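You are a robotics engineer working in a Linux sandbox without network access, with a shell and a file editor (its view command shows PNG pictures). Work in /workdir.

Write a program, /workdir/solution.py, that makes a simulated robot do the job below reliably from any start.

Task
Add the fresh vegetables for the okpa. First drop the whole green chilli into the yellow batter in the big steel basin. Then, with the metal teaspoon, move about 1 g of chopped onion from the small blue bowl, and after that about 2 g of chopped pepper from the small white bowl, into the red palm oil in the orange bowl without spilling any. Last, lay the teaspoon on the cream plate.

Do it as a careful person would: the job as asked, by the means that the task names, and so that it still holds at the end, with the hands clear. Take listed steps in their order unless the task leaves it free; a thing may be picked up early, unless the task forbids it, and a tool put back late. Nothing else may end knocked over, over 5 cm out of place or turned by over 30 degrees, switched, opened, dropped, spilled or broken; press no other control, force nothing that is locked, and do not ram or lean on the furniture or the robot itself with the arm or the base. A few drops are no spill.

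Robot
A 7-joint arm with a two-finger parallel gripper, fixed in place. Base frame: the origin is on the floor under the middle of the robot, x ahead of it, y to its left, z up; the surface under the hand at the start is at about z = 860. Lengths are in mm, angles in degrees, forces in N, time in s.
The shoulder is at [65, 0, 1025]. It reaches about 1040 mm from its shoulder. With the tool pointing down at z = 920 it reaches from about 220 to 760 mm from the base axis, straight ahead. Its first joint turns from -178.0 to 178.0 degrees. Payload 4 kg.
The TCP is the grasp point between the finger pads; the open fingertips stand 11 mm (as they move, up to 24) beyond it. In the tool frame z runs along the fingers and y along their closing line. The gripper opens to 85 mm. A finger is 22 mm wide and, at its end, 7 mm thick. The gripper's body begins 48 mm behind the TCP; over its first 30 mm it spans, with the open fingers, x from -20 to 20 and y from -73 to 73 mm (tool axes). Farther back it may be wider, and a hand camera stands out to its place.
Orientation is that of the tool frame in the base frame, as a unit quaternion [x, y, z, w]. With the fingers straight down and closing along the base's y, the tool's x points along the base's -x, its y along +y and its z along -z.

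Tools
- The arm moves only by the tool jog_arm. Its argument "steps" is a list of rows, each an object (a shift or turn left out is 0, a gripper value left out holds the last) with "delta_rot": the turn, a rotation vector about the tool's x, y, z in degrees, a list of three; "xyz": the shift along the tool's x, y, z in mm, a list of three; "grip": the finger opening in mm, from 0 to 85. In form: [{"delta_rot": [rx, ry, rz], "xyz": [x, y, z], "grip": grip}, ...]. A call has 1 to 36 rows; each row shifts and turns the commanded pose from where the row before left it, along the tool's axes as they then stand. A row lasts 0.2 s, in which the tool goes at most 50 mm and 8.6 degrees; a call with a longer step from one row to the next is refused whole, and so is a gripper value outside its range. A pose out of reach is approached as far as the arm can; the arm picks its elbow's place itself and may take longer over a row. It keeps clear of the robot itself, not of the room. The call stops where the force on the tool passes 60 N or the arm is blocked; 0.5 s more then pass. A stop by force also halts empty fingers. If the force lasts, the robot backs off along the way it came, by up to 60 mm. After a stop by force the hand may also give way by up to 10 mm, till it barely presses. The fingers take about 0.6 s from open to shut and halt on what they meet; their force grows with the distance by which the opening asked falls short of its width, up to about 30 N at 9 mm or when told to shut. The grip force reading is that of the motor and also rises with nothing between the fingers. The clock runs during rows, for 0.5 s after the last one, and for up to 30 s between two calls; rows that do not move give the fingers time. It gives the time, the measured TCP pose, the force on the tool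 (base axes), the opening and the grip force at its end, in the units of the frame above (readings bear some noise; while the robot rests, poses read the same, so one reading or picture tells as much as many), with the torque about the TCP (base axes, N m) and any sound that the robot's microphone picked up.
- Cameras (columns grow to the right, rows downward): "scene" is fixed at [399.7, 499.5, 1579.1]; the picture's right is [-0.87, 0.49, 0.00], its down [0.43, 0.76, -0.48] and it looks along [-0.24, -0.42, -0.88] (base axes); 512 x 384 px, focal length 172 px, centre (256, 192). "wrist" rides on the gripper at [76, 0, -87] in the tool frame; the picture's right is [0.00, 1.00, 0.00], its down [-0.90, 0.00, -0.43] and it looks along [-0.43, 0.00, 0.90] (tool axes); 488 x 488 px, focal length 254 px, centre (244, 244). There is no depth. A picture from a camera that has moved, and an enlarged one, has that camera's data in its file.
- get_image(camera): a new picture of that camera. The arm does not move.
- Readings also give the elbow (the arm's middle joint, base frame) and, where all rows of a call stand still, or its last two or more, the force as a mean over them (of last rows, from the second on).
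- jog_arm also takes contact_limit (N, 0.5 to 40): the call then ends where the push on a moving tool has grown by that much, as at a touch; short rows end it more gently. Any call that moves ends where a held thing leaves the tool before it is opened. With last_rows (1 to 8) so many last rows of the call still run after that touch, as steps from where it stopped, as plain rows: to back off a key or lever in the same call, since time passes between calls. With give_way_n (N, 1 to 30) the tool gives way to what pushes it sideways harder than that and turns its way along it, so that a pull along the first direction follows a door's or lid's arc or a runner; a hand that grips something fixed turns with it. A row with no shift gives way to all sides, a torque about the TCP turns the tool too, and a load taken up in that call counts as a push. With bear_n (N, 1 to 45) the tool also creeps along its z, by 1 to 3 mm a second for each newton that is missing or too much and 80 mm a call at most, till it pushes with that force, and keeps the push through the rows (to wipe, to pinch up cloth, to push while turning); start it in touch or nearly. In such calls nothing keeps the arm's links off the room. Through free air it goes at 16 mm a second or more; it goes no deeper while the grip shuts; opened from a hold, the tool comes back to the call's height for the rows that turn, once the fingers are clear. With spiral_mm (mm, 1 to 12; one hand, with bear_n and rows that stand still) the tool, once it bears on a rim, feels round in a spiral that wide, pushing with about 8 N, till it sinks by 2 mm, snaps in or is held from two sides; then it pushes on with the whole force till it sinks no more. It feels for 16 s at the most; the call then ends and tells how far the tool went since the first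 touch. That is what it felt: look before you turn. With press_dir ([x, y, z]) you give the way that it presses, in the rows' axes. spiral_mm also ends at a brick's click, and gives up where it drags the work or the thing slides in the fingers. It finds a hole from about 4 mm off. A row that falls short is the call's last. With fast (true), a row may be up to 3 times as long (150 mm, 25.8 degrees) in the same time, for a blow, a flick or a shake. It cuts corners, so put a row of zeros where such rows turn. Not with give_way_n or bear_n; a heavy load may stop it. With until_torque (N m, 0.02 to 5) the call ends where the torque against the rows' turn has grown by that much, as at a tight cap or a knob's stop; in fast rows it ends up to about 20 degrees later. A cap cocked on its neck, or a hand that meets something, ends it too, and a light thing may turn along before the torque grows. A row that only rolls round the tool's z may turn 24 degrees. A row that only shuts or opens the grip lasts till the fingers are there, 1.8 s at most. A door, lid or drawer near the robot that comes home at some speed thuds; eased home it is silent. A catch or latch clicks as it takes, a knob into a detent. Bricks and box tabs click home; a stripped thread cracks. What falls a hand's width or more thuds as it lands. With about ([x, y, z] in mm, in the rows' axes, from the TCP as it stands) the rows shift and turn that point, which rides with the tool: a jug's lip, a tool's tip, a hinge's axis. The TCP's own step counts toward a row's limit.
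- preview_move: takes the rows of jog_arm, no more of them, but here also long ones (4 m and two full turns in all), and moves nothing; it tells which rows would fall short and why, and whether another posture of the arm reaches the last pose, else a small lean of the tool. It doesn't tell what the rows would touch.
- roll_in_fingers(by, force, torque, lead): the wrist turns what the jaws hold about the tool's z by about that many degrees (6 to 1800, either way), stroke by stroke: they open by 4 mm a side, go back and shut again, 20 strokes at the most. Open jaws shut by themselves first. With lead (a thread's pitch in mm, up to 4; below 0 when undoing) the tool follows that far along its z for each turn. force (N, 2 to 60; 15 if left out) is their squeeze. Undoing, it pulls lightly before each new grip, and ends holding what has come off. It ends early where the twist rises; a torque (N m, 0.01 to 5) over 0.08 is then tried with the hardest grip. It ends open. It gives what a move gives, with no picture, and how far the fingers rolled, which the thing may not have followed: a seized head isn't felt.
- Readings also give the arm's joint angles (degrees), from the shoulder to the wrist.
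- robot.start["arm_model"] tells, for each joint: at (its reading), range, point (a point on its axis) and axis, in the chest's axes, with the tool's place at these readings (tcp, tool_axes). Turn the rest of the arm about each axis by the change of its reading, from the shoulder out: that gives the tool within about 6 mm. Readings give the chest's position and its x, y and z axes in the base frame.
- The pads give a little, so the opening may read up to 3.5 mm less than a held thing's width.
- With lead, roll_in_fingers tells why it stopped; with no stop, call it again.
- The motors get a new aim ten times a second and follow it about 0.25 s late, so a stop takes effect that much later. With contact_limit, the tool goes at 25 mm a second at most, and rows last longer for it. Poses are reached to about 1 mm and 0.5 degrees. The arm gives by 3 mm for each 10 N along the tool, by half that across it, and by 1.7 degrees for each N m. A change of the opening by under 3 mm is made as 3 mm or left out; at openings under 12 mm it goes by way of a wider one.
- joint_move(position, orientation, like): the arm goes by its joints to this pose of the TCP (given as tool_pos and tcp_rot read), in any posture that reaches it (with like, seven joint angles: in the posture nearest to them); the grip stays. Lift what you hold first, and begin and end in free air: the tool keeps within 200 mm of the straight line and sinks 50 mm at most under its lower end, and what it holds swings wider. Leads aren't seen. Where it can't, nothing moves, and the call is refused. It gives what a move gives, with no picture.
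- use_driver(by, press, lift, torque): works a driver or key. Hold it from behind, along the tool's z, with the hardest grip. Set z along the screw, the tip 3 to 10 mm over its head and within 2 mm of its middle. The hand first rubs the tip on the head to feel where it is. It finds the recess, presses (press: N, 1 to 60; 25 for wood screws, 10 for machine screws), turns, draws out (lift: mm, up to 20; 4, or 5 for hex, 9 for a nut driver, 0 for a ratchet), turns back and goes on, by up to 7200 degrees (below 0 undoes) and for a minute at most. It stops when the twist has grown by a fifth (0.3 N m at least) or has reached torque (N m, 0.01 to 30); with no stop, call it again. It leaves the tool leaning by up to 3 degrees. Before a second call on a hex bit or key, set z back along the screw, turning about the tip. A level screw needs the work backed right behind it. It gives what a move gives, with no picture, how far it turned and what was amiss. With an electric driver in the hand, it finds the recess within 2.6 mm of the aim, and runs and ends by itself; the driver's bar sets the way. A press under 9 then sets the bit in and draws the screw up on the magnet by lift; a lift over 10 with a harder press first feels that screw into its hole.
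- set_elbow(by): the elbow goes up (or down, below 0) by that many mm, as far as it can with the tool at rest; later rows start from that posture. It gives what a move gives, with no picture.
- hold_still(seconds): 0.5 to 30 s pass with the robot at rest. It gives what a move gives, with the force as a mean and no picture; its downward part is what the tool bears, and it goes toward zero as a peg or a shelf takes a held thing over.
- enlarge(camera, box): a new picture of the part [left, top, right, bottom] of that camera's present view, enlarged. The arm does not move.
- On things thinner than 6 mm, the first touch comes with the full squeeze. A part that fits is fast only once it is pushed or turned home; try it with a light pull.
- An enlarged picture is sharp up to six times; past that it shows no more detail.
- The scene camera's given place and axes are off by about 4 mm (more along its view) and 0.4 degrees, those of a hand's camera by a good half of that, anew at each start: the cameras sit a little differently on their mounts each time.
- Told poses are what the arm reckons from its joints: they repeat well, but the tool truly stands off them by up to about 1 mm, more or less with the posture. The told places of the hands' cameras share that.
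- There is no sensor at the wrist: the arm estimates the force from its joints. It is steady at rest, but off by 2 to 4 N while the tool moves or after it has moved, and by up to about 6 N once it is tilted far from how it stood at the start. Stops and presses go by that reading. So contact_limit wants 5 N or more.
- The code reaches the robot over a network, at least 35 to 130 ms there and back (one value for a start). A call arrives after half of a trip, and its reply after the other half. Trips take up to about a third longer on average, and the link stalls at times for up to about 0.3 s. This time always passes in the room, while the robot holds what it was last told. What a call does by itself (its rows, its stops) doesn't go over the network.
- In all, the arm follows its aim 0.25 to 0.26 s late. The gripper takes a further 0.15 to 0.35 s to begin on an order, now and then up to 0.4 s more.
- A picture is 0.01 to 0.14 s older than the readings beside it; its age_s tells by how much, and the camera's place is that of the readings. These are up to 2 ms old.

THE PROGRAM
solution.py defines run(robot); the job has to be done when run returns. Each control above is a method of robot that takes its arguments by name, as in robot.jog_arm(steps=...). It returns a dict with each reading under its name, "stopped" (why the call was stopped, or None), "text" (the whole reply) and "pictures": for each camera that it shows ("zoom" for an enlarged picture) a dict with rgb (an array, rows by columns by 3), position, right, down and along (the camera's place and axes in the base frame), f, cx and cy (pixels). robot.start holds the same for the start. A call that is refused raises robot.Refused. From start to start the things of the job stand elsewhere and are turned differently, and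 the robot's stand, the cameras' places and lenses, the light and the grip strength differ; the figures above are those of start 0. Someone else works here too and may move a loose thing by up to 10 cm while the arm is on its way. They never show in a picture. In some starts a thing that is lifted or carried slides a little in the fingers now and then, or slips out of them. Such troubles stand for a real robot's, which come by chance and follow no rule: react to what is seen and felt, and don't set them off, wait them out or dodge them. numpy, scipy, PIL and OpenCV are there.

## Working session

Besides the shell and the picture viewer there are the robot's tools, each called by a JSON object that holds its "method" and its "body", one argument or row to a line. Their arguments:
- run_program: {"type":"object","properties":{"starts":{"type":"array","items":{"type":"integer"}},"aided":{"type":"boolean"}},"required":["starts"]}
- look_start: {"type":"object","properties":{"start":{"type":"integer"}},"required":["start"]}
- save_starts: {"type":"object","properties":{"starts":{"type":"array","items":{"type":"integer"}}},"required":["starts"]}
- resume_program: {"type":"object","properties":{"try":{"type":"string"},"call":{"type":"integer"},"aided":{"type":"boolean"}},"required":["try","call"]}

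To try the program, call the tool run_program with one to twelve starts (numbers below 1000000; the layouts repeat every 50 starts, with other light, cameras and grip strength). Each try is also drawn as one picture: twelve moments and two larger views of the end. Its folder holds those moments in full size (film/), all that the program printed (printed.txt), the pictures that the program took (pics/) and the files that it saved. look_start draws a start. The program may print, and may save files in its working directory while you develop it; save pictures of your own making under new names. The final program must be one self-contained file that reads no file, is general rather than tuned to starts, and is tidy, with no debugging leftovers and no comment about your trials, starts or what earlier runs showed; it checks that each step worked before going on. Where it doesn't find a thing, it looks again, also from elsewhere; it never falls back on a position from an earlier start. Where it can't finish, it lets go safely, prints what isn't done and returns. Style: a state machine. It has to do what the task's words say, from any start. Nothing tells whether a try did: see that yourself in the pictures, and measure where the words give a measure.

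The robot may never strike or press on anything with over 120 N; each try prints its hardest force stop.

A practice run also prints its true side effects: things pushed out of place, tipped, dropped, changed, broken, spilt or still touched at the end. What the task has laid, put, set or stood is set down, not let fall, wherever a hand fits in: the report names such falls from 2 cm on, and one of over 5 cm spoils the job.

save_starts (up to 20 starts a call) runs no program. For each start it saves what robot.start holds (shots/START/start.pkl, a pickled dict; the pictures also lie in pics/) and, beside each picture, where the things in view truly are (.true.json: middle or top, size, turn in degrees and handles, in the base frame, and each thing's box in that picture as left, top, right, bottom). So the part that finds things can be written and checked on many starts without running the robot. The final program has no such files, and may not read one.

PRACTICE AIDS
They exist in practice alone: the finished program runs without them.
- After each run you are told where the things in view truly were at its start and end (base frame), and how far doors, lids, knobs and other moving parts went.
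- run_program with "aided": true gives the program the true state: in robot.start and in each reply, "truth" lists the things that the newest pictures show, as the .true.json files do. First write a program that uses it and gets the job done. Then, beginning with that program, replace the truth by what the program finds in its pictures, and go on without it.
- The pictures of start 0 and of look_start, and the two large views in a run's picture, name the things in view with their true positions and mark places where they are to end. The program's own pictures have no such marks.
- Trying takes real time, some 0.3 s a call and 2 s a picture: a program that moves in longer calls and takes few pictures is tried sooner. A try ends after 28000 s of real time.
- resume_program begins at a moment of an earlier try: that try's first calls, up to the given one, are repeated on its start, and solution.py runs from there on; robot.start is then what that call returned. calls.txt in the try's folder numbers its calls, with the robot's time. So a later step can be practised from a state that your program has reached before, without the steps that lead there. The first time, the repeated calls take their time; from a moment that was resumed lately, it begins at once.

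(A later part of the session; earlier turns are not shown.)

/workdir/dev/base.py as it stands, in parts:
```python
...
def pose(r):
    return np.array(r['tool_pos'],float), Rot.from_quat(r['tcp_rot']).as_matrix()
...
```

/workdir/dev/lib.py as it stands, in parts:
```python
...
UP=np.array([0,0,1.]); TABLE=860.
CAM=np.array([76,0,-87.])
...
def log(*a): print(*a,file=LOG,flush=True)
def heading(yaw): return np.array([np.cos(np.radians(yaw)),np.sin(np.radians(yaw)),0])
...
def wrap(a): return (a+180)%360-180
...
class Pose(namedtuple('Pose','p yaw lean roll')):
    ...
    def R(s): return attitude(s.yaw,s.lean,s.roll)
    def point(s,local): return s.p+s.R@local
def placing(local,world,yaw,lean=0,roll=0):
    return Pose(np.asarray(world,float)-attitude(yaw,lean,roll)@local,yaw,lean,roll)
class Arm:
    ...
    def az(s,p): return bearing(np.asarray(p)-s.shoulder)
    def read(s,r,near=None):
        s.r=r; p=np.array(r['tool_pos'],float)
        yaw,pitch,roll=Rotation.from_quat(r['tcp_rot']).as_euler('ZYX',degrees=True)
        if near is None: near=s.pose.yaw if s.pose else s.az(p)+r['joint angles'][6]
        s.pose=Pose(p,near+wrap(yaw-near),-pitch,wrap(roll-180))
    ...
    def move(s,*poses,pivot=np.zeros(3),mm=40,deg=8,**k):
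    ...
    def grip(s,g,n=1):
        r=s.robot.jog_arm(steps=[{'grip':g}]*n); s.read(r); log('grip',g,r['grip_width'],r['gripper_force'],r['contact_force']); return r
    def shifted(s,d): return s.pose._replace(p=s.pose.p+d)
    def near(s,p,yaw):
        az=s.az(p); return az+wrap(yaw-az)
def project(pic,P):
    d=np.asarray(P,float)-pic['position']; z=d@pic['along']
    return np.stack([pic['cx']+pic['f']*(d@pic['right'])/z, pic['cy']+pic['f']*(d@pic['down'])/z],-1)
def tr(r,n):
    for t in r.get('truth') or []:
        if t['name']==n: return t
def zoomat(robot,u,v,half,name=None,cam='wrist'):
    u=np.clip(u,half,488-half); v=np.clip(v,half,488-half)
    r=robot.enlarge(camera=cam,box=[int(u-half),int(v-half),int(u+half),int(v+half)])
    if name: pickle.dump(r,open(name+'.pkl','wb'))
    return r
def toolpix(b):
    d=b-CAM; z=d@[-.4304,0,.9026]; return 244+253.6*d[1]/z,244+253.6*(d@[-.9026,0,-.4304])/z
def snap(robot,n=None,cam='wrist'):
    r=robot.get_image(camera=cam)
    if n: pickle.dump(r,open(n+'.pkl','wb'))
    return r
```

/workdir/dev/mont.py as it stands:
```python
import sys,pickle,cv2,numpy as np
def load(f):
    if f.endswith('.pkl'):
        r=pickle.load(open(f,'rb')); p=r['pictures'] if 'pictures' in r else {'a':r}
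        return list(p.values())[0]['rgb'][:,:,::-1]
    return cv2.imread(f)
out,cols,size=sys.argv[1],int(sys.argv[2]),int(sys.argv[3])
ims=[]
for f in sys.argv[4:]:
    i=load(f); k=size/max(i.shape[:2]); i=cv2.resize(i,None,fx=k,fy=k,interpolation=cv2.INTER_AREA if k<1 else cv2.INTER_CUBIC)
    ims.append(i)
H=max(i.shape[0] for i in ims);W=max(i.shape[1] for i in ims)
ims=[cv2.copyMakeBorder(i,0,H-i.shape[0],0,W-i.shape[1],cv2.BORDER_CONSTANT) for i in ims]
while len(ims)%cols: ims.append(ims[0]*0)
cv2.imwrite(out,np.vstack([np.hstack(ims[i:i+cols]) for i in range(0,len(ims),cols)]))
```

```bash
cd /workdir/runs/016_start2; python3 ../../dev/mont.py ../../dev/m.png 8 195 s?.pkl c?.pkl d?.pkl; grep -E "^bowl" log.txt | cut -c1-75
```

```text
bowl {'name': 'white bowl', 'centre': [435.0, 358.0, 890.0], 'size': [116.0
bowl {'name': 'white bowl', 'centre': [445.0, 357.0, 892.0], 'size': [116.0
bowl {'name': 'white bowl', 'centre': [451.0, 353.0, 891.0], 'size': [116.0
bowl {'name': 'white bowl', 'centre': [454.0, 350.0, 890.0], 'size': [116.0
bowl {'name': 'white bowl', 'centre': [464.0, 346.0, 891.0], 'size': [116.0
bowl {'name': 'white bowl', 'centre': [467.0, 341.0, 890.0], 'size': [116.0
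bowl {'name': 'white bowl', 'centre': [471.0, 333.0, 891.0], 'size': [116.0
bowl {'name': 'white bowl', 'centre': [476.0, 329.0, 890.0], 'size': [116.0
```

View /workdir/dev/m.png

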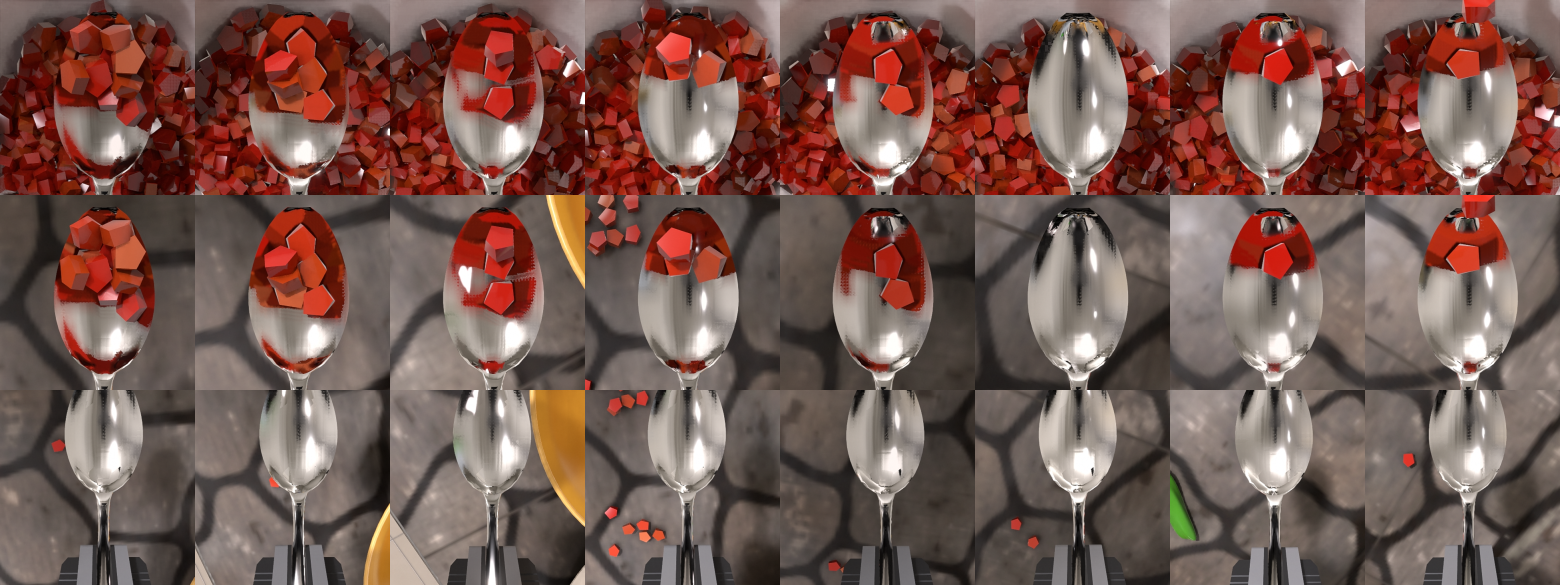

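```bash
cd /workdir/dev; cat > t6.py <<'E'
import numpy as np
zs=np.array([3.5,4,10,16,22,30,49.]); rs=np.array([0,30,39.5,44,47.3,50.5,55.5])
wall=np.array([np.interp(np.linspace(0,6,400),np.arange(7),v) for v in (rs,zs)]).T
wall=np.vstack([wall,[[58,49]],wall*[-1,1],[[-58,49]]])
def pts(U):
    u=np.arange(-70,26,2.); h=np.interp(u,[-70,-55,-30,-10,0,15,26],[0,0.3,4,8,9.5,11.5,10])
    b=np.arange(26,71,2.); hb=np.interp(b,[26,32,40,48,56,64,70],[10,4,1,0,0.8,3.3,6])
    f=[(U+t*np.cos(np.radians(12))-s*np.sin(np.radians(12)),0.7+t*np.sin(np.radians(12))+s*np.cos(np.radians(12))) for t in (0,11,22) for s in (0,10,20)]
    return np.c_[u,h]-[70,6.5],np.c_[b,hb]-[70,6.5],np.array(f)-[70,6.5]
def gap(P,tip,pitch):
    c,s=np.cos(np.radians(pitch)),np.sin(np.radians(pitch))
    Q=P@np.array([[c,-s],[s,c]])+tip
    d=np.linalg.norm(Q[:,None]-wall[None],axis=2).min(1)
    inside=(Q[:,1]<49)&(abs(Q[:,0])>np.interp(Q[:,1],zs,rs))&(abs(Q[:,0])<58)
    return np.where(inside,-d,d).min()
for U in (-18,0):
  H,B,F=pts(U); print('U',U)
  for tip in [(-20,6),(-10,6),(0,6),(10,6),(20,6),(28,6.5),(33,9),(37,12),(41,17),(44,23),(46,30),(46,40),(44,52),(40,70),(30,90)]:
    row=[p for p in range(-20,70) if min(gap(H,tip,p),gap(F,tip,p)-1)>3 and all(min(gap(H,tip,q),gap(F,tip,q)-1)>3 for q in range(p,60,2))]
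    p=row[0] if row else 70
    print(tip,p,'bowl gap %.1f'%gap(B,tip,p),end=' | ')
  print()
E
python3 t6.py
```

```text
U -18
(-20, 6) 49 bowl gap 1.8 | (-10, 6) 46 bowl gap 2.0 | (0, 6) 41 bowl gap 2.1 | (10, 6) 39 bowl gap 2.0 | (20, 6) 36 bowl gap 1.8 | (28, 6.5) 31 bowl gap 2.1 | (33, 9) 28 bowl gap 2.4 | (37, 12) 25 bowl gap 2.8 | (41, 17) 22 bowl gap 2.9 | (44, 23) 18 bowl gap 3.3 | (46, 30) 14 bowl gap 4.1 | (46, 40) 9 bowl gap 6.8 | (44, 52) 2 bowl gap 11.8 | (40, 70) -8 bowl gap 25.7 | (30, 90) -20 bowl gap 46.8 | 
U 0
(-20, 6) 56 bowl gap 1.9 | (-10, 6) 50 bowl gap 2.0 | (0, 6) 46 bowl gap 2.1 | (10, 6) 37 bowl gap 1.9 | (20, 6) 32 bowl gap 1.7 | (28, 6.5) 30 bowl gap 2.1 | (33, 9) 28 bowl gap 2.4 | (37, 12) 25 bowl gap 2.8 | (41, 17) 22 bowl gap 2.9 | (44, 23) 18 bowl gap 3.3 | (46, 30) 14 bowl gap 4.1 | (46, 40) 9 bowl gap 6.8 | (44, 52) 2 bowl gap 11.8 | (40, 70) -8 bowl gap 25.7 | (30, 90) -20 bowl gap 46.8 | 
```

```bash
cd /workdir; cat > dev/exp3.py <<'E'
PATH=np.array([(-20,6,52),(-10,6,48),(0,6,44),(10,6,41),(20,6,38),(28,6.5,34),(33,9,31),(37,12,28),(41,17,25),(44,23,21),(46,30,17),(46,40,12),(44,52,5),(40,70,-5),(25,95,-12)],float)
def run(robot):
    T={t['name']:t for t in robot.start['truth']}
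    a=Arm(robot); U=-18; LEAN=12
    key=int(T['teaspoon']['centre'][0])
    JOBS={387:('cream plate',[('white bowl',u) for u in (-15,0,10,20,-15,0,10,-15)]),
          277:('cream plate',[('blue bowl',u) for u in (20,10,0,-15,20,10,0,-15)]),
          515:('orange bowl',[('blue bowl',15),('white bowl',10),('white bowl',20),('blue bowl',25)]),
          313:('orange bowl',[('blue bowl',25),('blue bowl',25),('white bowl',25),('white bowl',0)])}
    DST,jobs=JOBS[key]
    c=np.array(T['teaspoon']['centre']); yaw=a.near(c,T['teaspoon']['yaw'])
    corner=np.array([-11,0,24.])
    a.grip(18)
    while True:
        g=c+heading(yaw)*U; g[2]=860
        a.move(placing(corner,g+UP*150,yaw,LEAN),placing(corner,g+UP*30,yaw,LEAN))
        a.move(placing(corner,g+UP*5,yaw,LEAN))
        t=tr(snap(robot),'teaspoon')
        if np.linalg.norm(t['centre']-c)<3: break
        c=np.array(t['centre']); yaw=a.near(c,t['yaw']); a.move(a.shifted(UP*100))
    a.move(placing(corner,g+UP*0.7,yaw,LEAN),mm=2); a.grip(0,2)
    c=np.array(tr(snap(robot),'teaspoon')['centre'])
    b=c+heading(yaw)*70; b[2]=866.5; B=a.pose.R.T@(b-a.pose.p); B[1]=0
    b=c+heading(yaw)*48; b[2]=869; C=a.pose.R.T@(b-a.pose.p); C[1]=0; log('B',B,C)
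    a.move(a.shifted(UP*100)); s=1 if yaw>a.az(c) else -1
    def shot(n): return zoomat(robot,*toolpix(C),62,n)
    shot('empty')
    for k,(SRC,u0) in enumerate(jobs):
        o=np.array(T[SRC]['centre'])
        hy=a.az(o)+s*(95+35*np.sin(k*2.))
        def at(u,z,pitch): return placing(B,[*(o+heading(hy)*u)[:2],860+z],hy,LEAN-pitch)
        a.move(at(0,110,-5),pivot=B)
        t=tr(snap(robot),SRC); o=np.array(t['centre']) if t else o
        p0=np.interp(u0,PATH[:11,0],PATH[:11,2])+6; z0=np.interp(u0+4,PATH[:11,0],PATH[:11,1])
        a.move(at(u0-8,60,p0+5),at(u0-8,24,p0+3),pivot=B)
        a.move(at(u0+2,z0,p0-3),*[at(*w) for w in PATH if w[0]>u0+4 or w[1]>30],pivot=B,mm=7,deg=4)
        shot('s%d'%k); t=tr(snap(robot),SRC); print(np.array(t['centre'])-o,end=' '); T[SRC]=t
        t=np.array(T[DST]['centre']); hy=a.az(t)+s*120
        if DST=='cream plate': t=t+heading(k*90)*25; t[2]=900
        else: t[2]=915
        a.move(placing(C,[*t[:2],965],hy,LEAN+10),pivot=B,mm=25)
        shot('c%d'%k)
        a.move(placing(B,[*t[:2],t[2]+15],hy,LEAN-30),placing(B,t,hy,LEAN-45),placing(B,t,hy,LEAN-78),pivot=B,deg=5)
        t=np.array(T[DST]['centre'])
        a.move(placing(C,[*(t-heading(hy)*80)[:2],975],hy,LEAN),pivot=B)
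        pic=snap(robot)['pictures']['wrist']; zoomat(robot,*project(pic,[*t[:2],868]),75,'d%d'%k)
    a.move(a.shifted(UP*50))
E
cat dev/lib.py dev/exp3.py > solution.py
```

```text
(no output)
```

{"method": "run_program", "body": {
  "starts": [2,7,3,9],
  "aided": true
}}

```text
start 2: the program ran to its end; ended at 201 s after 106 calls; force stops 0; side effects: oil bowl tipped; spilled 86 ml or g; spilled 86 ml, and the words allow no drop; salt spoon was pushed out of place; oil bowl was pushed out of place; plate was pushed out of place; picture: runs/017_start2/film.png
truly, at the start (base frame, mm): chilli pepper middle [297.0, 407.0, 866.0], turned -172.0 degrees; steel basin middle [627.0, 643.0, 910.0], turned -146.0 degrees; teaspoon middle [387.0, 86.0, 867.0], turned -168.0 degrees; blue bowl middle [184.0, 634.0, 884.0], turned 24.0 degrees; orange bowl middle [559.0, 219.0, 893.0], turned -45.0 degrees; white bowl middle [431.0, 361.0, 884.0], turned -45.0 degrees; cream plate middle [678.0, -37.0, 879.0], turned -57.0 degrees
truly, at the end (base frame, mm): chilli pepper middle [297.0, 407.0, 866.0], turned -172.0 degrees; steel basin middle [627.0, 643.0, 910.0], turned -146.0 degrees; teaspoon middle [728.0, -143.0, 982.0], turned 117.0 degrees; blue bowl middle [184.0, 634.0, 884.0], turned 24.0 degrees; orange bowl middle [828.0, -121.0, 906.0], turned -67.0 degrees; white bowl middle [430.0, 362.0, 884.0], turned -45.0 degrees; cream plate middle [811.0, -286.0, 879.0], turned -75.0 degrees; kettle lid middle [854.0, 203.0, 1004.0], turned 116.0 degrees; aluminium kettle middle [836.0, 239.0, 986.0], turned 116.0 degrees; kitchen scale tare button middle [1102.0, -248.0, 879.0], slid to -0.0 (shut 0.0, open 2.0); kitchen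 scale middle [1124.0, -148.0, 869.0], turned -45.0 degrees
truly, parts that move: left counter cupboard door turns from 0 (shut) to 108 (open) degrees: 0 at the start, 0 to 0 on the way, 0 at the end; kitchen scale tare button slides from 0 (shut) to 2 (open) mm: -0 at the start, -0 to -0 on the way, -0 at the end
[0. 0. 0.] [0. 0. 0.] [-1.  1.  0.] [0. 0. 0.] [0. 0. 0.] [0. 0. 0.] [0. 0. 0.] [0. 0. 0.]

start 7: the program ran to its end; ended at 220 s after 111 calls; force stops 0; side effects: teaspoon is still touched; picture: runs/017_start7/film.png
truly, at the start (base frame, mm): chilli pepper middle [328.0, 604.0, 866.0], turned 77.0 degrees; steel basin middle [707.0, 526.0, 910.0], turned -45.0 degrees; teaspoon middle [277.0, 242.0, 867.0], turned 142.0 degrees; blue bowl middle [310.0, 419.0, 884.0], turned 97.0 degrees; orange bowl middle [559.0, 122.0, 893.0], turned 39.0 degrees; white bowl middle [482.0, 331.0, 884.0], turned -117.0 degrees; cream plate middle [738.0, -17.0, 879.0], turned -42.0 degrees
truly, at the end (base frame, mm): chilli pepper middle [328.0, 604.0, 866.0], turned 77.0 degrees; steel basin middle [707.0, 526.0, 910.0], turned -45.0 degrees; teaspoon middle [783.0, -112.0, 992.0], turned 116.0 degrees; blue bowl middle [309.0, 419.0, 884.0], turned 97.0 degrees; orange bowl middle [559.0, 119.0, 893.0], turned 38.0 degrees; white bowl middle [482.0, 331.0, 884.0], turned -117.0 degrees; cream plate middle [738.0, -17.0, 879.0], turned -42.0 degrees; pink spoon middle [895.0, -230.0, 867.0], turned -45.0 degrees; kettle lid middle [925.0, 203.0, 1004.0], turned 116.0 degrees; aluminium kettle middle [907.0, 240.0, 986.0], turned 116.0 degrees; kitchen scale tare button middle [1173.0, -248.0, 879.0], slid to -0.0 (shut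 0.0, open 2.0); kitchen scale middle [1195.0, -148.0, 869.0], turned -45.0 degrees
truly, parts that move: top counter drawer slides from 0 (shut) to 475 (open) mm: 0 at the start, 0 to 0 on the way, 0 at the end; blender speed dial turns from 0 (shut) to 80 (open) degrees: 0 at the start, 0 to 0 on the way, 0 at the end; kitchen scale tare button slides from 0 (shut) to 2 (open) mm: -0 at the start, -0 to -0 on the way, -0 at the end
[0. 0. 0.] [0. 0. 0.] [0. 0. 0.] [0. 0. 0.] [0. 0. 0.] [0. 0. 0.] [0. 0. 0.] [-1.  0.  0.]

start 3: the program ran to its end; ended at 100 s after 58 calls; force stops 0; side effects: teaspoon is still touched; picture: runs/017_start3/film.png
truly, at the start (base frame, mm): chilli pepper middle [305.0, 367.0, 866.0], turned -62.0 degrees; steel basin middle [672.0, 491.0, 910.0], turned -45.0 degrees; teaspoon middle [515.0, 8.0, 867.0], turned -125.0 degrees; blue bowl middle [262.0, 533.0, 884.0], turned 135.0 degrees; orange bowl middle [594.0, 184.0, 893.0], turned -45.0 degrees; white bowl middle [421.0, 289.0, 884.0], turned 43.0 degrees; cream plate middle [677.0, -109.0, 879.0], turned 150.0 degrees
truly, at the end (base frame, mm): chilli pepper middle [305.0, 367.0, 866.0], turned -62.0 degrees; steel basin middle [672.0, 491.0, 910.0], turned -45.0 degrees; teaspoon middle [618.0, 309.0, 980.0], turned -101.0 degrees; orange bowl middle [594.0, 184.0, 893.0], turned -45.0 degrees; white bowl middle [421.0, 288.0, 884.0], turned 43.0 degrees; cream plate middle [677.0, -109.0, 879.0], turned 150.0 degrees; aluminium kettle middle [872.0, 204.0, 986.0], turned 116.0 degrees; kettle lid middle [890.0, 167.0, 1004.0], turned 116.0 degrees
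truly, parts that move: left counter cupboard door turns from 0 (shut) to 108 (open) degrees: 0 at the start, 0 to 0 on the way, 0 at the end; top counter drawer slides from 0 (shut) to 475 (open) mm: 0 at the start, 0 to 0 on the way, 0 at the end; second counter drawer slides from 0 (shut) to 475 (open) mm: 0 at the start, 0 to 0 on the way, 0 at the end
[0. 0. 0.] [ 0. -1.  0.] [0. 0. 0.] [2. 0. 0.]

start 9: the program ran to its end; ended at 104 s after 58 calls; force stops 0; side effects: teaspoon is still touched; picture: runs/017_start9/film.png
truly, at the start (base frame, mm): chilli pepper middle [253.0, 620.0, 866.0], turned 111.0 degrees; steel basin middle [601.0, 561.0, 910.0], turned -45.0 degrees; teaspoon middle [313.0, 298.0, 867.0], turned -28.0 degrees; blue bowl middle [143.0, 386.0, 884.0], turned -114.0 degrees; orange bowl middle [523.0, 255.0, 893.0], turned -45.0 degrees; white bowl middle [328.0, 475.0, 884.0], turned -103.0 degrees; cream plate middle [644.0, -20.0, 879.0], turned 39.0 degrees
truly, at the end (base frame, mm): chilli pepper middle [253.0, 620.0, 866.0], turned 111.0 degrees; steel basin middle [601.0, 561.0, 910.0], turned -45.0 degrees; teaspoon middle [526.0, 383.0, 1022.0], turned -92.0 degrees; blue bowl middle [143.0, 386.0, 884.0], turned -114.0 degrees; orange bowl middle [523.0, 255.0, 893.0], turned -45.0 degrees; white bowl middle [328.0, 475.0, 884.0], turned -102.0 degrees; cream plate middle [644.0, -20.0, 879.0], turned 39.0 degrees; aluminium kettle middle [801.0, 275.0, 986.0], turned 116.0 degrees; kettle lid middle [819.0, 238.0, 1004.0], turned 116.0 degrees
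[0. 0. 0.] [0. 0. 0.] [0. 0. 0.] [0. 0. 0.]
```

```bash
cd /workdir/runs; python3 ../dev/mont.py ../dev/m.png 8 195 017_start7/c?.pkl 017_start2/c?.pkl 017_start3/c?.pkl 017_start9/c?.pkl 017_start3/d?.pkl 017_start9/d?.pkl 017_start7/d?.pkl
```

```text
(no output)
```

View /workdir/dev/m.png

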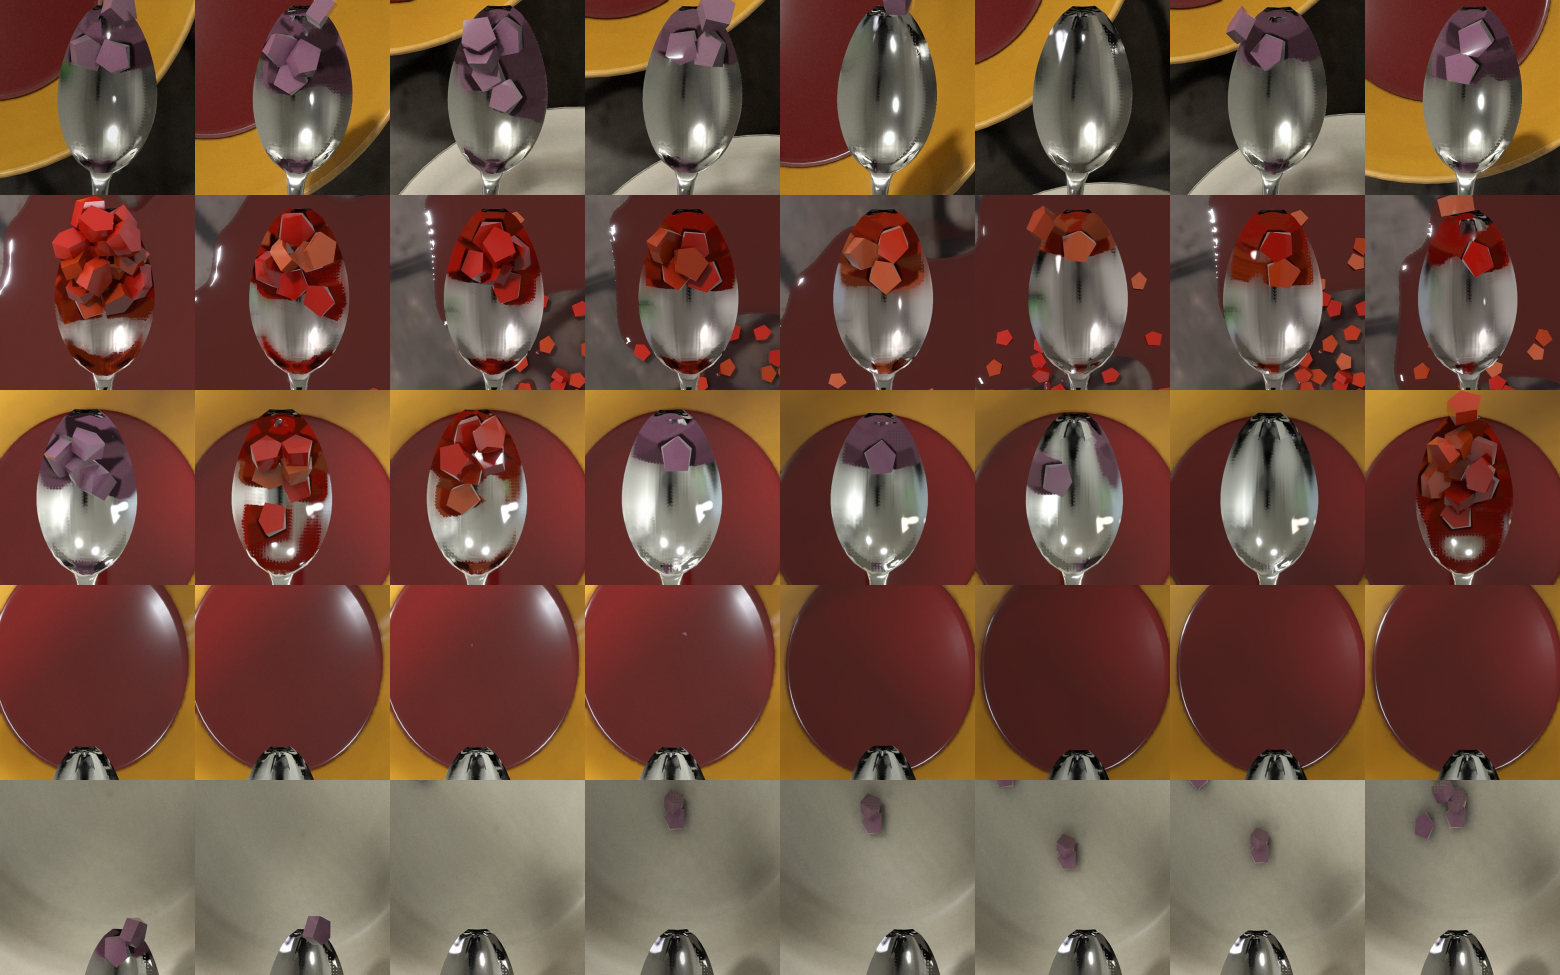

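```bash
cd /workdir; cat >> dev/lib.py <<'E'

HAND=np.array([(5,6,17,7),(-5,6,17,7),(5,-6,17,7),(-5,-6,17,7),(0,8,0,13),(0,-8,0,13),(0,18,-22,18),(0,-18,-22,18),(0,35,-50,22),(0,-35,-50,22),(0,42,-75,24),(0,-42,-75,24),(0,0,-70,30),(0,0,-110,45),(-52,0,-105,22),(82,0,-100,25),(55,0,-125,15),(65,28,-165,25),(65,-28,-165,25),(0,0,-170,48),(0,0,-240,48),(0,0,-310,55)],float)
WALL={'blue bowl':[(33,3),(45,15),(52,30),(57,49)],'white bowl':[(33,3),(45,15),(52,30),(57,49)],'orange bowl':[(28,3),(62,28),(94,67)],'cream plate':[(55,4),(75,22),(101,38)],'steel basin':[(105,0),(140,100),(151,100)]}
def dense(start,poses,pivot):
    out=[];a=start
    for b in poses:
        A=np.r_[a.point(pivot),a[1:]];B=np.r_[b.point(pivot),b[1:]]
        n=int(max(np.linalg.norm((B-A)[:3])/12,np.abs(B-A)[3:].max()/4))+1
        out.append(A+(B-A)*(np.arange(1,n+1)/n)[:,None]); a=b
    X=np.vstack(out); R=Rotation.from_euler('ZYX',X[:,3:]*[1,-1,1]+[0,0,180],degrees=True).as_matrix()
    return X[:,:3]-R@pivot,R
def reach(S,p,R):
    L1,L2=420.8,314.4
    z=R[:,:,2]; W=p-309.4*z-S; d=np.linalg.norm(W,axis=1); e=W/d[:,None]
    q4=np.degrees(np.arccos(np.clip((d*d-L1*L1-L2*L2)/(2*L1*L2),-1,1)))
    up=UP-e*e[:,2:]; up/=np.linalg.norm(up,axis=1)[:,None]
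    al=(d*d+L1*L1-L2*L2)/(2*d); E=e*al[:,None]+up*np.sqrt(np.maximum(L1*L1-al*al,0))[:,None]
    f=W-E; f/=np.linalg.norm(f,axis=1)[:,None]
    q6=np.degrees(np.arccos(np.clip((f*z).sum(1),-1,1)))
    return np.min([(730-d)/2,145-q4,117-q6,(np.hypot(W[:,0],W[:,1])-120)/4])
def clearance(dishes,p,R,balls):
    c=p[:,None]+np.einsum('nij,kj->nki',R,balls[:,:3]); best=1e9
    for name,o in dishes.items():
        q=np.stack([np.linalg.norm(c[...,:2]-o[:2],axis=-1),c[...,2]-TABLE],-1); w=np.array(WALL[name],float)
        for a,b in zip(w[:-1],w[1:]):
            t=np.clip((q-a)@(b-a)/((b-a)@(b-a)),0,1)
            best=min(best,(np.linalg.norm(q-a-t[...,None]*(b-a),axis=-1)-balls[:,3]).min())
    return best
PATH=np.array([(-20,6,52),(-10,6,48),(0,6,44),(10,6,41),(20,6,38),(28,6.5,34),(33,9,31),(37,12,28),(41,17,25),(44,23,21),(46,30,17),(46,40,12),(44,52,5),(40,70,-5),(25,95,-12)],float)
def pick_truth(robot,a,U=-18,LEAN=12):
    T={t['name']:t for t in robot.start['truth']}
    c=np.array(T['teaspoon']['centre']); yaw=a.near(c,T['teaspoon']['yaw'])
    corner=np.array([-11,0,24.]); a.grip(18)
    while True:
        g=c+heading(yaw)*U; g[2]=860
        a.move(placing(corner,g+UP*150,yaw,LEAN),placing(corner,g+UP*30,yaw,LEAN))
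        a.move(placing(corner,g+UP*5,yaw,LEAN))
        t=tr(snap(robot),'teaspoon')
        if t is None:
            a.move(a.shifted(UP*200)); t=tr(snap(robot),'teaspoon')
        if np.linalg.norm(t['centre']-c)<3: break
        c=np.array(t['centre']); yaw=a.near(c,t['yaw']); a.move(a.shifted(UP*100))
    a.move(placing(corner,g+UP*0.7,yaw,LEAN),mm=2); a.grip(0,2)
    c=np.array(tr(snap(robot),'teaspoon')['centre'])
    def loc(u,z):
        b=c+heading(yaw)*u; b[2]=860+z; B=a.pose.R.T@(b-a.pose.p); B[1]=0; return B
    B,C=loc(70,6.5),loc(48,9)
    balls=np.vstack([HAND]+[[*loc(u,z),4] for u,z in ((-67,1),(-52,1),(-36,4),(10,11))])
    a.move(a.shifted(UP*100))
    return T,B,C,balls,c
E
cat > dev/exp4.py <<'E'
def run(robot):
    a=Arm(robot); LEAN=12
    T,B,C,balls,c0=pick_truth(robot,a)
    D={n:np.array(T[n]['centre']) for n in WALL}
    key=int(T['teaspoon']['centre'][0])
    SRC={387:'white bowl',277:'blue bowl',515:'blue bowl',313:'white bowl'}[key]
    def shot(n): return zoomat(robot,*toolpix(C),66,n)
    def best(cands,skip=None,pivot=B):
        sc=[]
        for pref,poses in cands:
            p,R=dense(poses[0],poses,pivot)
            sc.append(min(reach(a.shoulder,p,R)-4,clearance({k:v for k,v in D.items() if k!=skip},p,R,balls)-8,0)*10-pref)
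        k=int(np.argmax(sc)); log('best',sc[k]); return cands[k][1]
    shot('empty'); used=[]
    for k,u0 in enumerate([10,0,12,5,0,-10,-10]):
        o=D[SRC]
        def stroke(hy):
            def at(u,z,pitch): return placing(B,[*(o+heading(hy)*u)[:2],860+z],hy,LEAN-pitch)
            p0=np.interp(u0,PATH[:11,0],PATH[:11,2])+6; z0=np.interp(u0+4,PATH[:11,0],PATH[:11,1])
            return [at(0,120,-5),at(u0-8,60,p0+5),at(u0-8,24,p0+3),at(u0+2,z0,p0-3),*[at(*w) for w in PATH if w[0]>u0+4 or w[1]>30],at(22,125,-20),at(22,135,-32)]
        hs=a.az(o)+np.arange(-160,161,10.)
        P=best([(sum(np.exp(-(wrap(h-u)/35)**2) for u in used)+abs(h-a.pose.yaw)/900,stroke(h)) for h in hs],SRC); hy=P[0].yaw; used.append(hy)
        a.move(*P[:3],pivot=B); a.move(*P[3:-2],pivot=B,mm=7,deg=4); shot('s%d_0'%k)
        a.move(*P[-2:],pivot=B,mm=15,deg=5); shot('s%d_1'%k)
        ce=a.pose.point(C); R=a.pose.R
        def shake(v,n):
            v=np.array(v,float); rows=[{'xyz':(v*s).tolist()} for s in [.5]+[-1,1]*n+[-.5]]
            r=robot.jog_arm(steps=rows); a.read(r)
        a.move(placing(C,ce,hy,LEAN+18),pivot=C)
        shake([0,24,0],3); shot('s%d_2'%k)
        shake([24,0,5],3); shot('s%d_3'%k)
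        a.move(placing(C,ce-UP*15,hy,LEAN+8),pivot=C)
        shake([0,40,0],3); shot('s%d_4'%k)
        t=c0+heading(k*51.4)*35+heading(a.az(c0))*25
        def dump(h,z): 
            t[2]=z; return [placing(C,[*t[:2],985],h,LEAN+10),placing(B,t+UP*15,h,LEAN-30),placing(B,t,h,LEAN-45),placing(B,t,h,LEAN-78),placing(B,t+UP*100,h,LEAN)]
        P=best([(abs(h-a.pose.yaw)/300+(z-890)/30,dump(h,z)) for h in a.az(t)+np.arange(-160,161,10.) for z in (890,905,920)])
        a.move(P[0],pivot=B,mm=25); shot('s%d_5'%k)
        a.move(*P[1:4],pivot=B,deg=5); a.move(P[4],pivot=B)
        hy=a.pose.yaw; t=c0+heading(a.az(c0))*25
        a.move(placing(CAM,t+UP*260-heading(hy)*10+np.cross(UP,heading(hy))*100,hy,LEAN+13),pivot=B)
        pic=snap(robot)['pictures']['wrist']; zoomat(robot,*project(pic,[*t[:2],864]),85,'d%d'%k)
E
cat dev/lib.py dev/exp4.py > solution.py
```

```text
(no output)
```

{"method": "run_program", "body": {
  "starts": [2,3],
  "aided": true
}}

```text
start 2: the program ran to its end; ended at 246 s after 149 calls; force stops 0; side effects: spilled 4 ml or g; spilled 4 ml, and the words allow no drop; teaspoon is still touched; something was spilt; picture: runs/018_start2/film.png
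truly, at the start (base frame, mm): chilli pepper middle [297.0, 407.0, 866.0], turned -172.0 degrees; steel basin middle [627.0, 643.0, 910.0], turned -146.0 degrees; teaspoon middle [387.0, 86.0, 867.0], turned -168.0 degrees; blue bowl middle [184.0, 634.0, 884.0], turned 24.0 degrees; orange bowl middle [559.0, 219.0, 893.0], turned -45.0 degrees; white bowl middle [431.0, 361.0, 884.0], turned -45.0 degrees; cream plate middle [678.0, -37.0, 879.0], turned -57.0 degrees
truly, at the end (base frame, mm): chilli pepper middle [297.0, 407.0, 866.0], turned -172.0 degrees; steel basin middle [627.0, 643.0, 910.0], turned -146.0 degrees; teaspoon middle [498.0, 150.0, 1000.0], turned -70.0 degrees; blue bowl middle [184.0, 634.0, 884.0], turned 24.0 degrees; orange bowl middle [559.0, 219.0, 893.0], turned -45.0 degrees; white bowl middle [433.0, 361.0, 884.0], turned -45.0 degrees; cream plate middle [678.0, -37.0, 879.0], turned -57.0 degrees; kettle lid middle [854.0, 203.0, 1004.0], turned 116.0 degrees; aluminium kettle middle [836.0, 239.0, 986.0], turned 116.0 degrees
truly, parts that move: left counter cupboard door turns from 0 (shut) to 108 (open) degrees: 0 at the start, 0 to 0 on the way, 0 at the end

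start 3: the program ran to its end; ended at 283 s after 150 calls; force stops 0; side effects: spilled 4 ml or g; spilled 4 ml, and the words allow no drop; teaspoon is still touched; something was spilt; picture: runs/018_start3/film.png
truly, at the start (base frame, mm): chilli pepper middle [305.0, 367.0, 866.0], turned -62.0 degrees; steel basin middle [672.0, 491.0, 910.0], turned -45.0 degrees; teaspoon middle [515.0, 8.0, 867.0], turned -125.0 degrees; blue bowl middle [262.0, 533.0, 884.0], turned 135.0 degrees; orange bowl middle [594.0, 184.0, 893.0], turned -45.0 degrees; white bowl middle [421.0, 289.0, 884.0], turned 43.0 degrees; cream plate middle [677.0, -109.0, 879.0], turned 150.0 degrees
truly, at the end (base frame, mm): steel basin middle [672.0, 491.0, 910.0], turned -45.0 degrees; teaspoon middle [494.0, -84.0, 998.0], turned 138.0 degrees; blue bowl middle [262.0, 533.0, 884.0], turned 136.0 degrees; orange bowl middle [594.0, 184.0, 893.0], turned -45.0 degrees; white bowl middle [421.0, 289.0, 884.0], turned 43.0 degrees; cream plate middle [677.0, -109.0, 879.0], turned 150.0 degrees; pink spoon middle [859.0, -265.0, 867.0], turned -45.0 degrees
truly, parts that move: left counter cupboard door turns from 0 (shut) to 108 (open) degrees: 0 at the start, 0 to 0 on the way, 0 at the end; top counter drawer slides from 0 (shut) to 475 (open) mm: 0 at the start, 0 to 0 on the way, 0 at the end; second counter drawer slides from 0 (shut) to 475 (open) mm: 0 at the start, 0 to 0 on the way, 0 at the end
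```

```bash
cd /workdir/runs; f=""; for k in 0 1 2 3; do f="$f 018_start2/s${k}_[0124].pkl 018_start3/s${k}_[0124].pkl"; done; python3 ../dev/mont.py ../dev/m.png 8 195 $f;  python3 ../dev/mont.py ../dev/m2.png 2 640 018_start2/d6.pkl 018_start3/d6.pkl; grep best 018_start2/log.txt | tr '\n' ' '
```

```text
best -0.0976539842952514 best -0.0029614738058855988 best -0.13271417353627973 best -0.08782336125449505 best -0.1562666351872423 best -0.013544603531643986 best -1.0456767144596744 best -0.08537834632651242 best -1.1504161599532925 best -0.0026817755818002807 best -1.371120649065894 best -0.015741176497248214 best -2.1877331859965516 best -0.015737269951677273 
```

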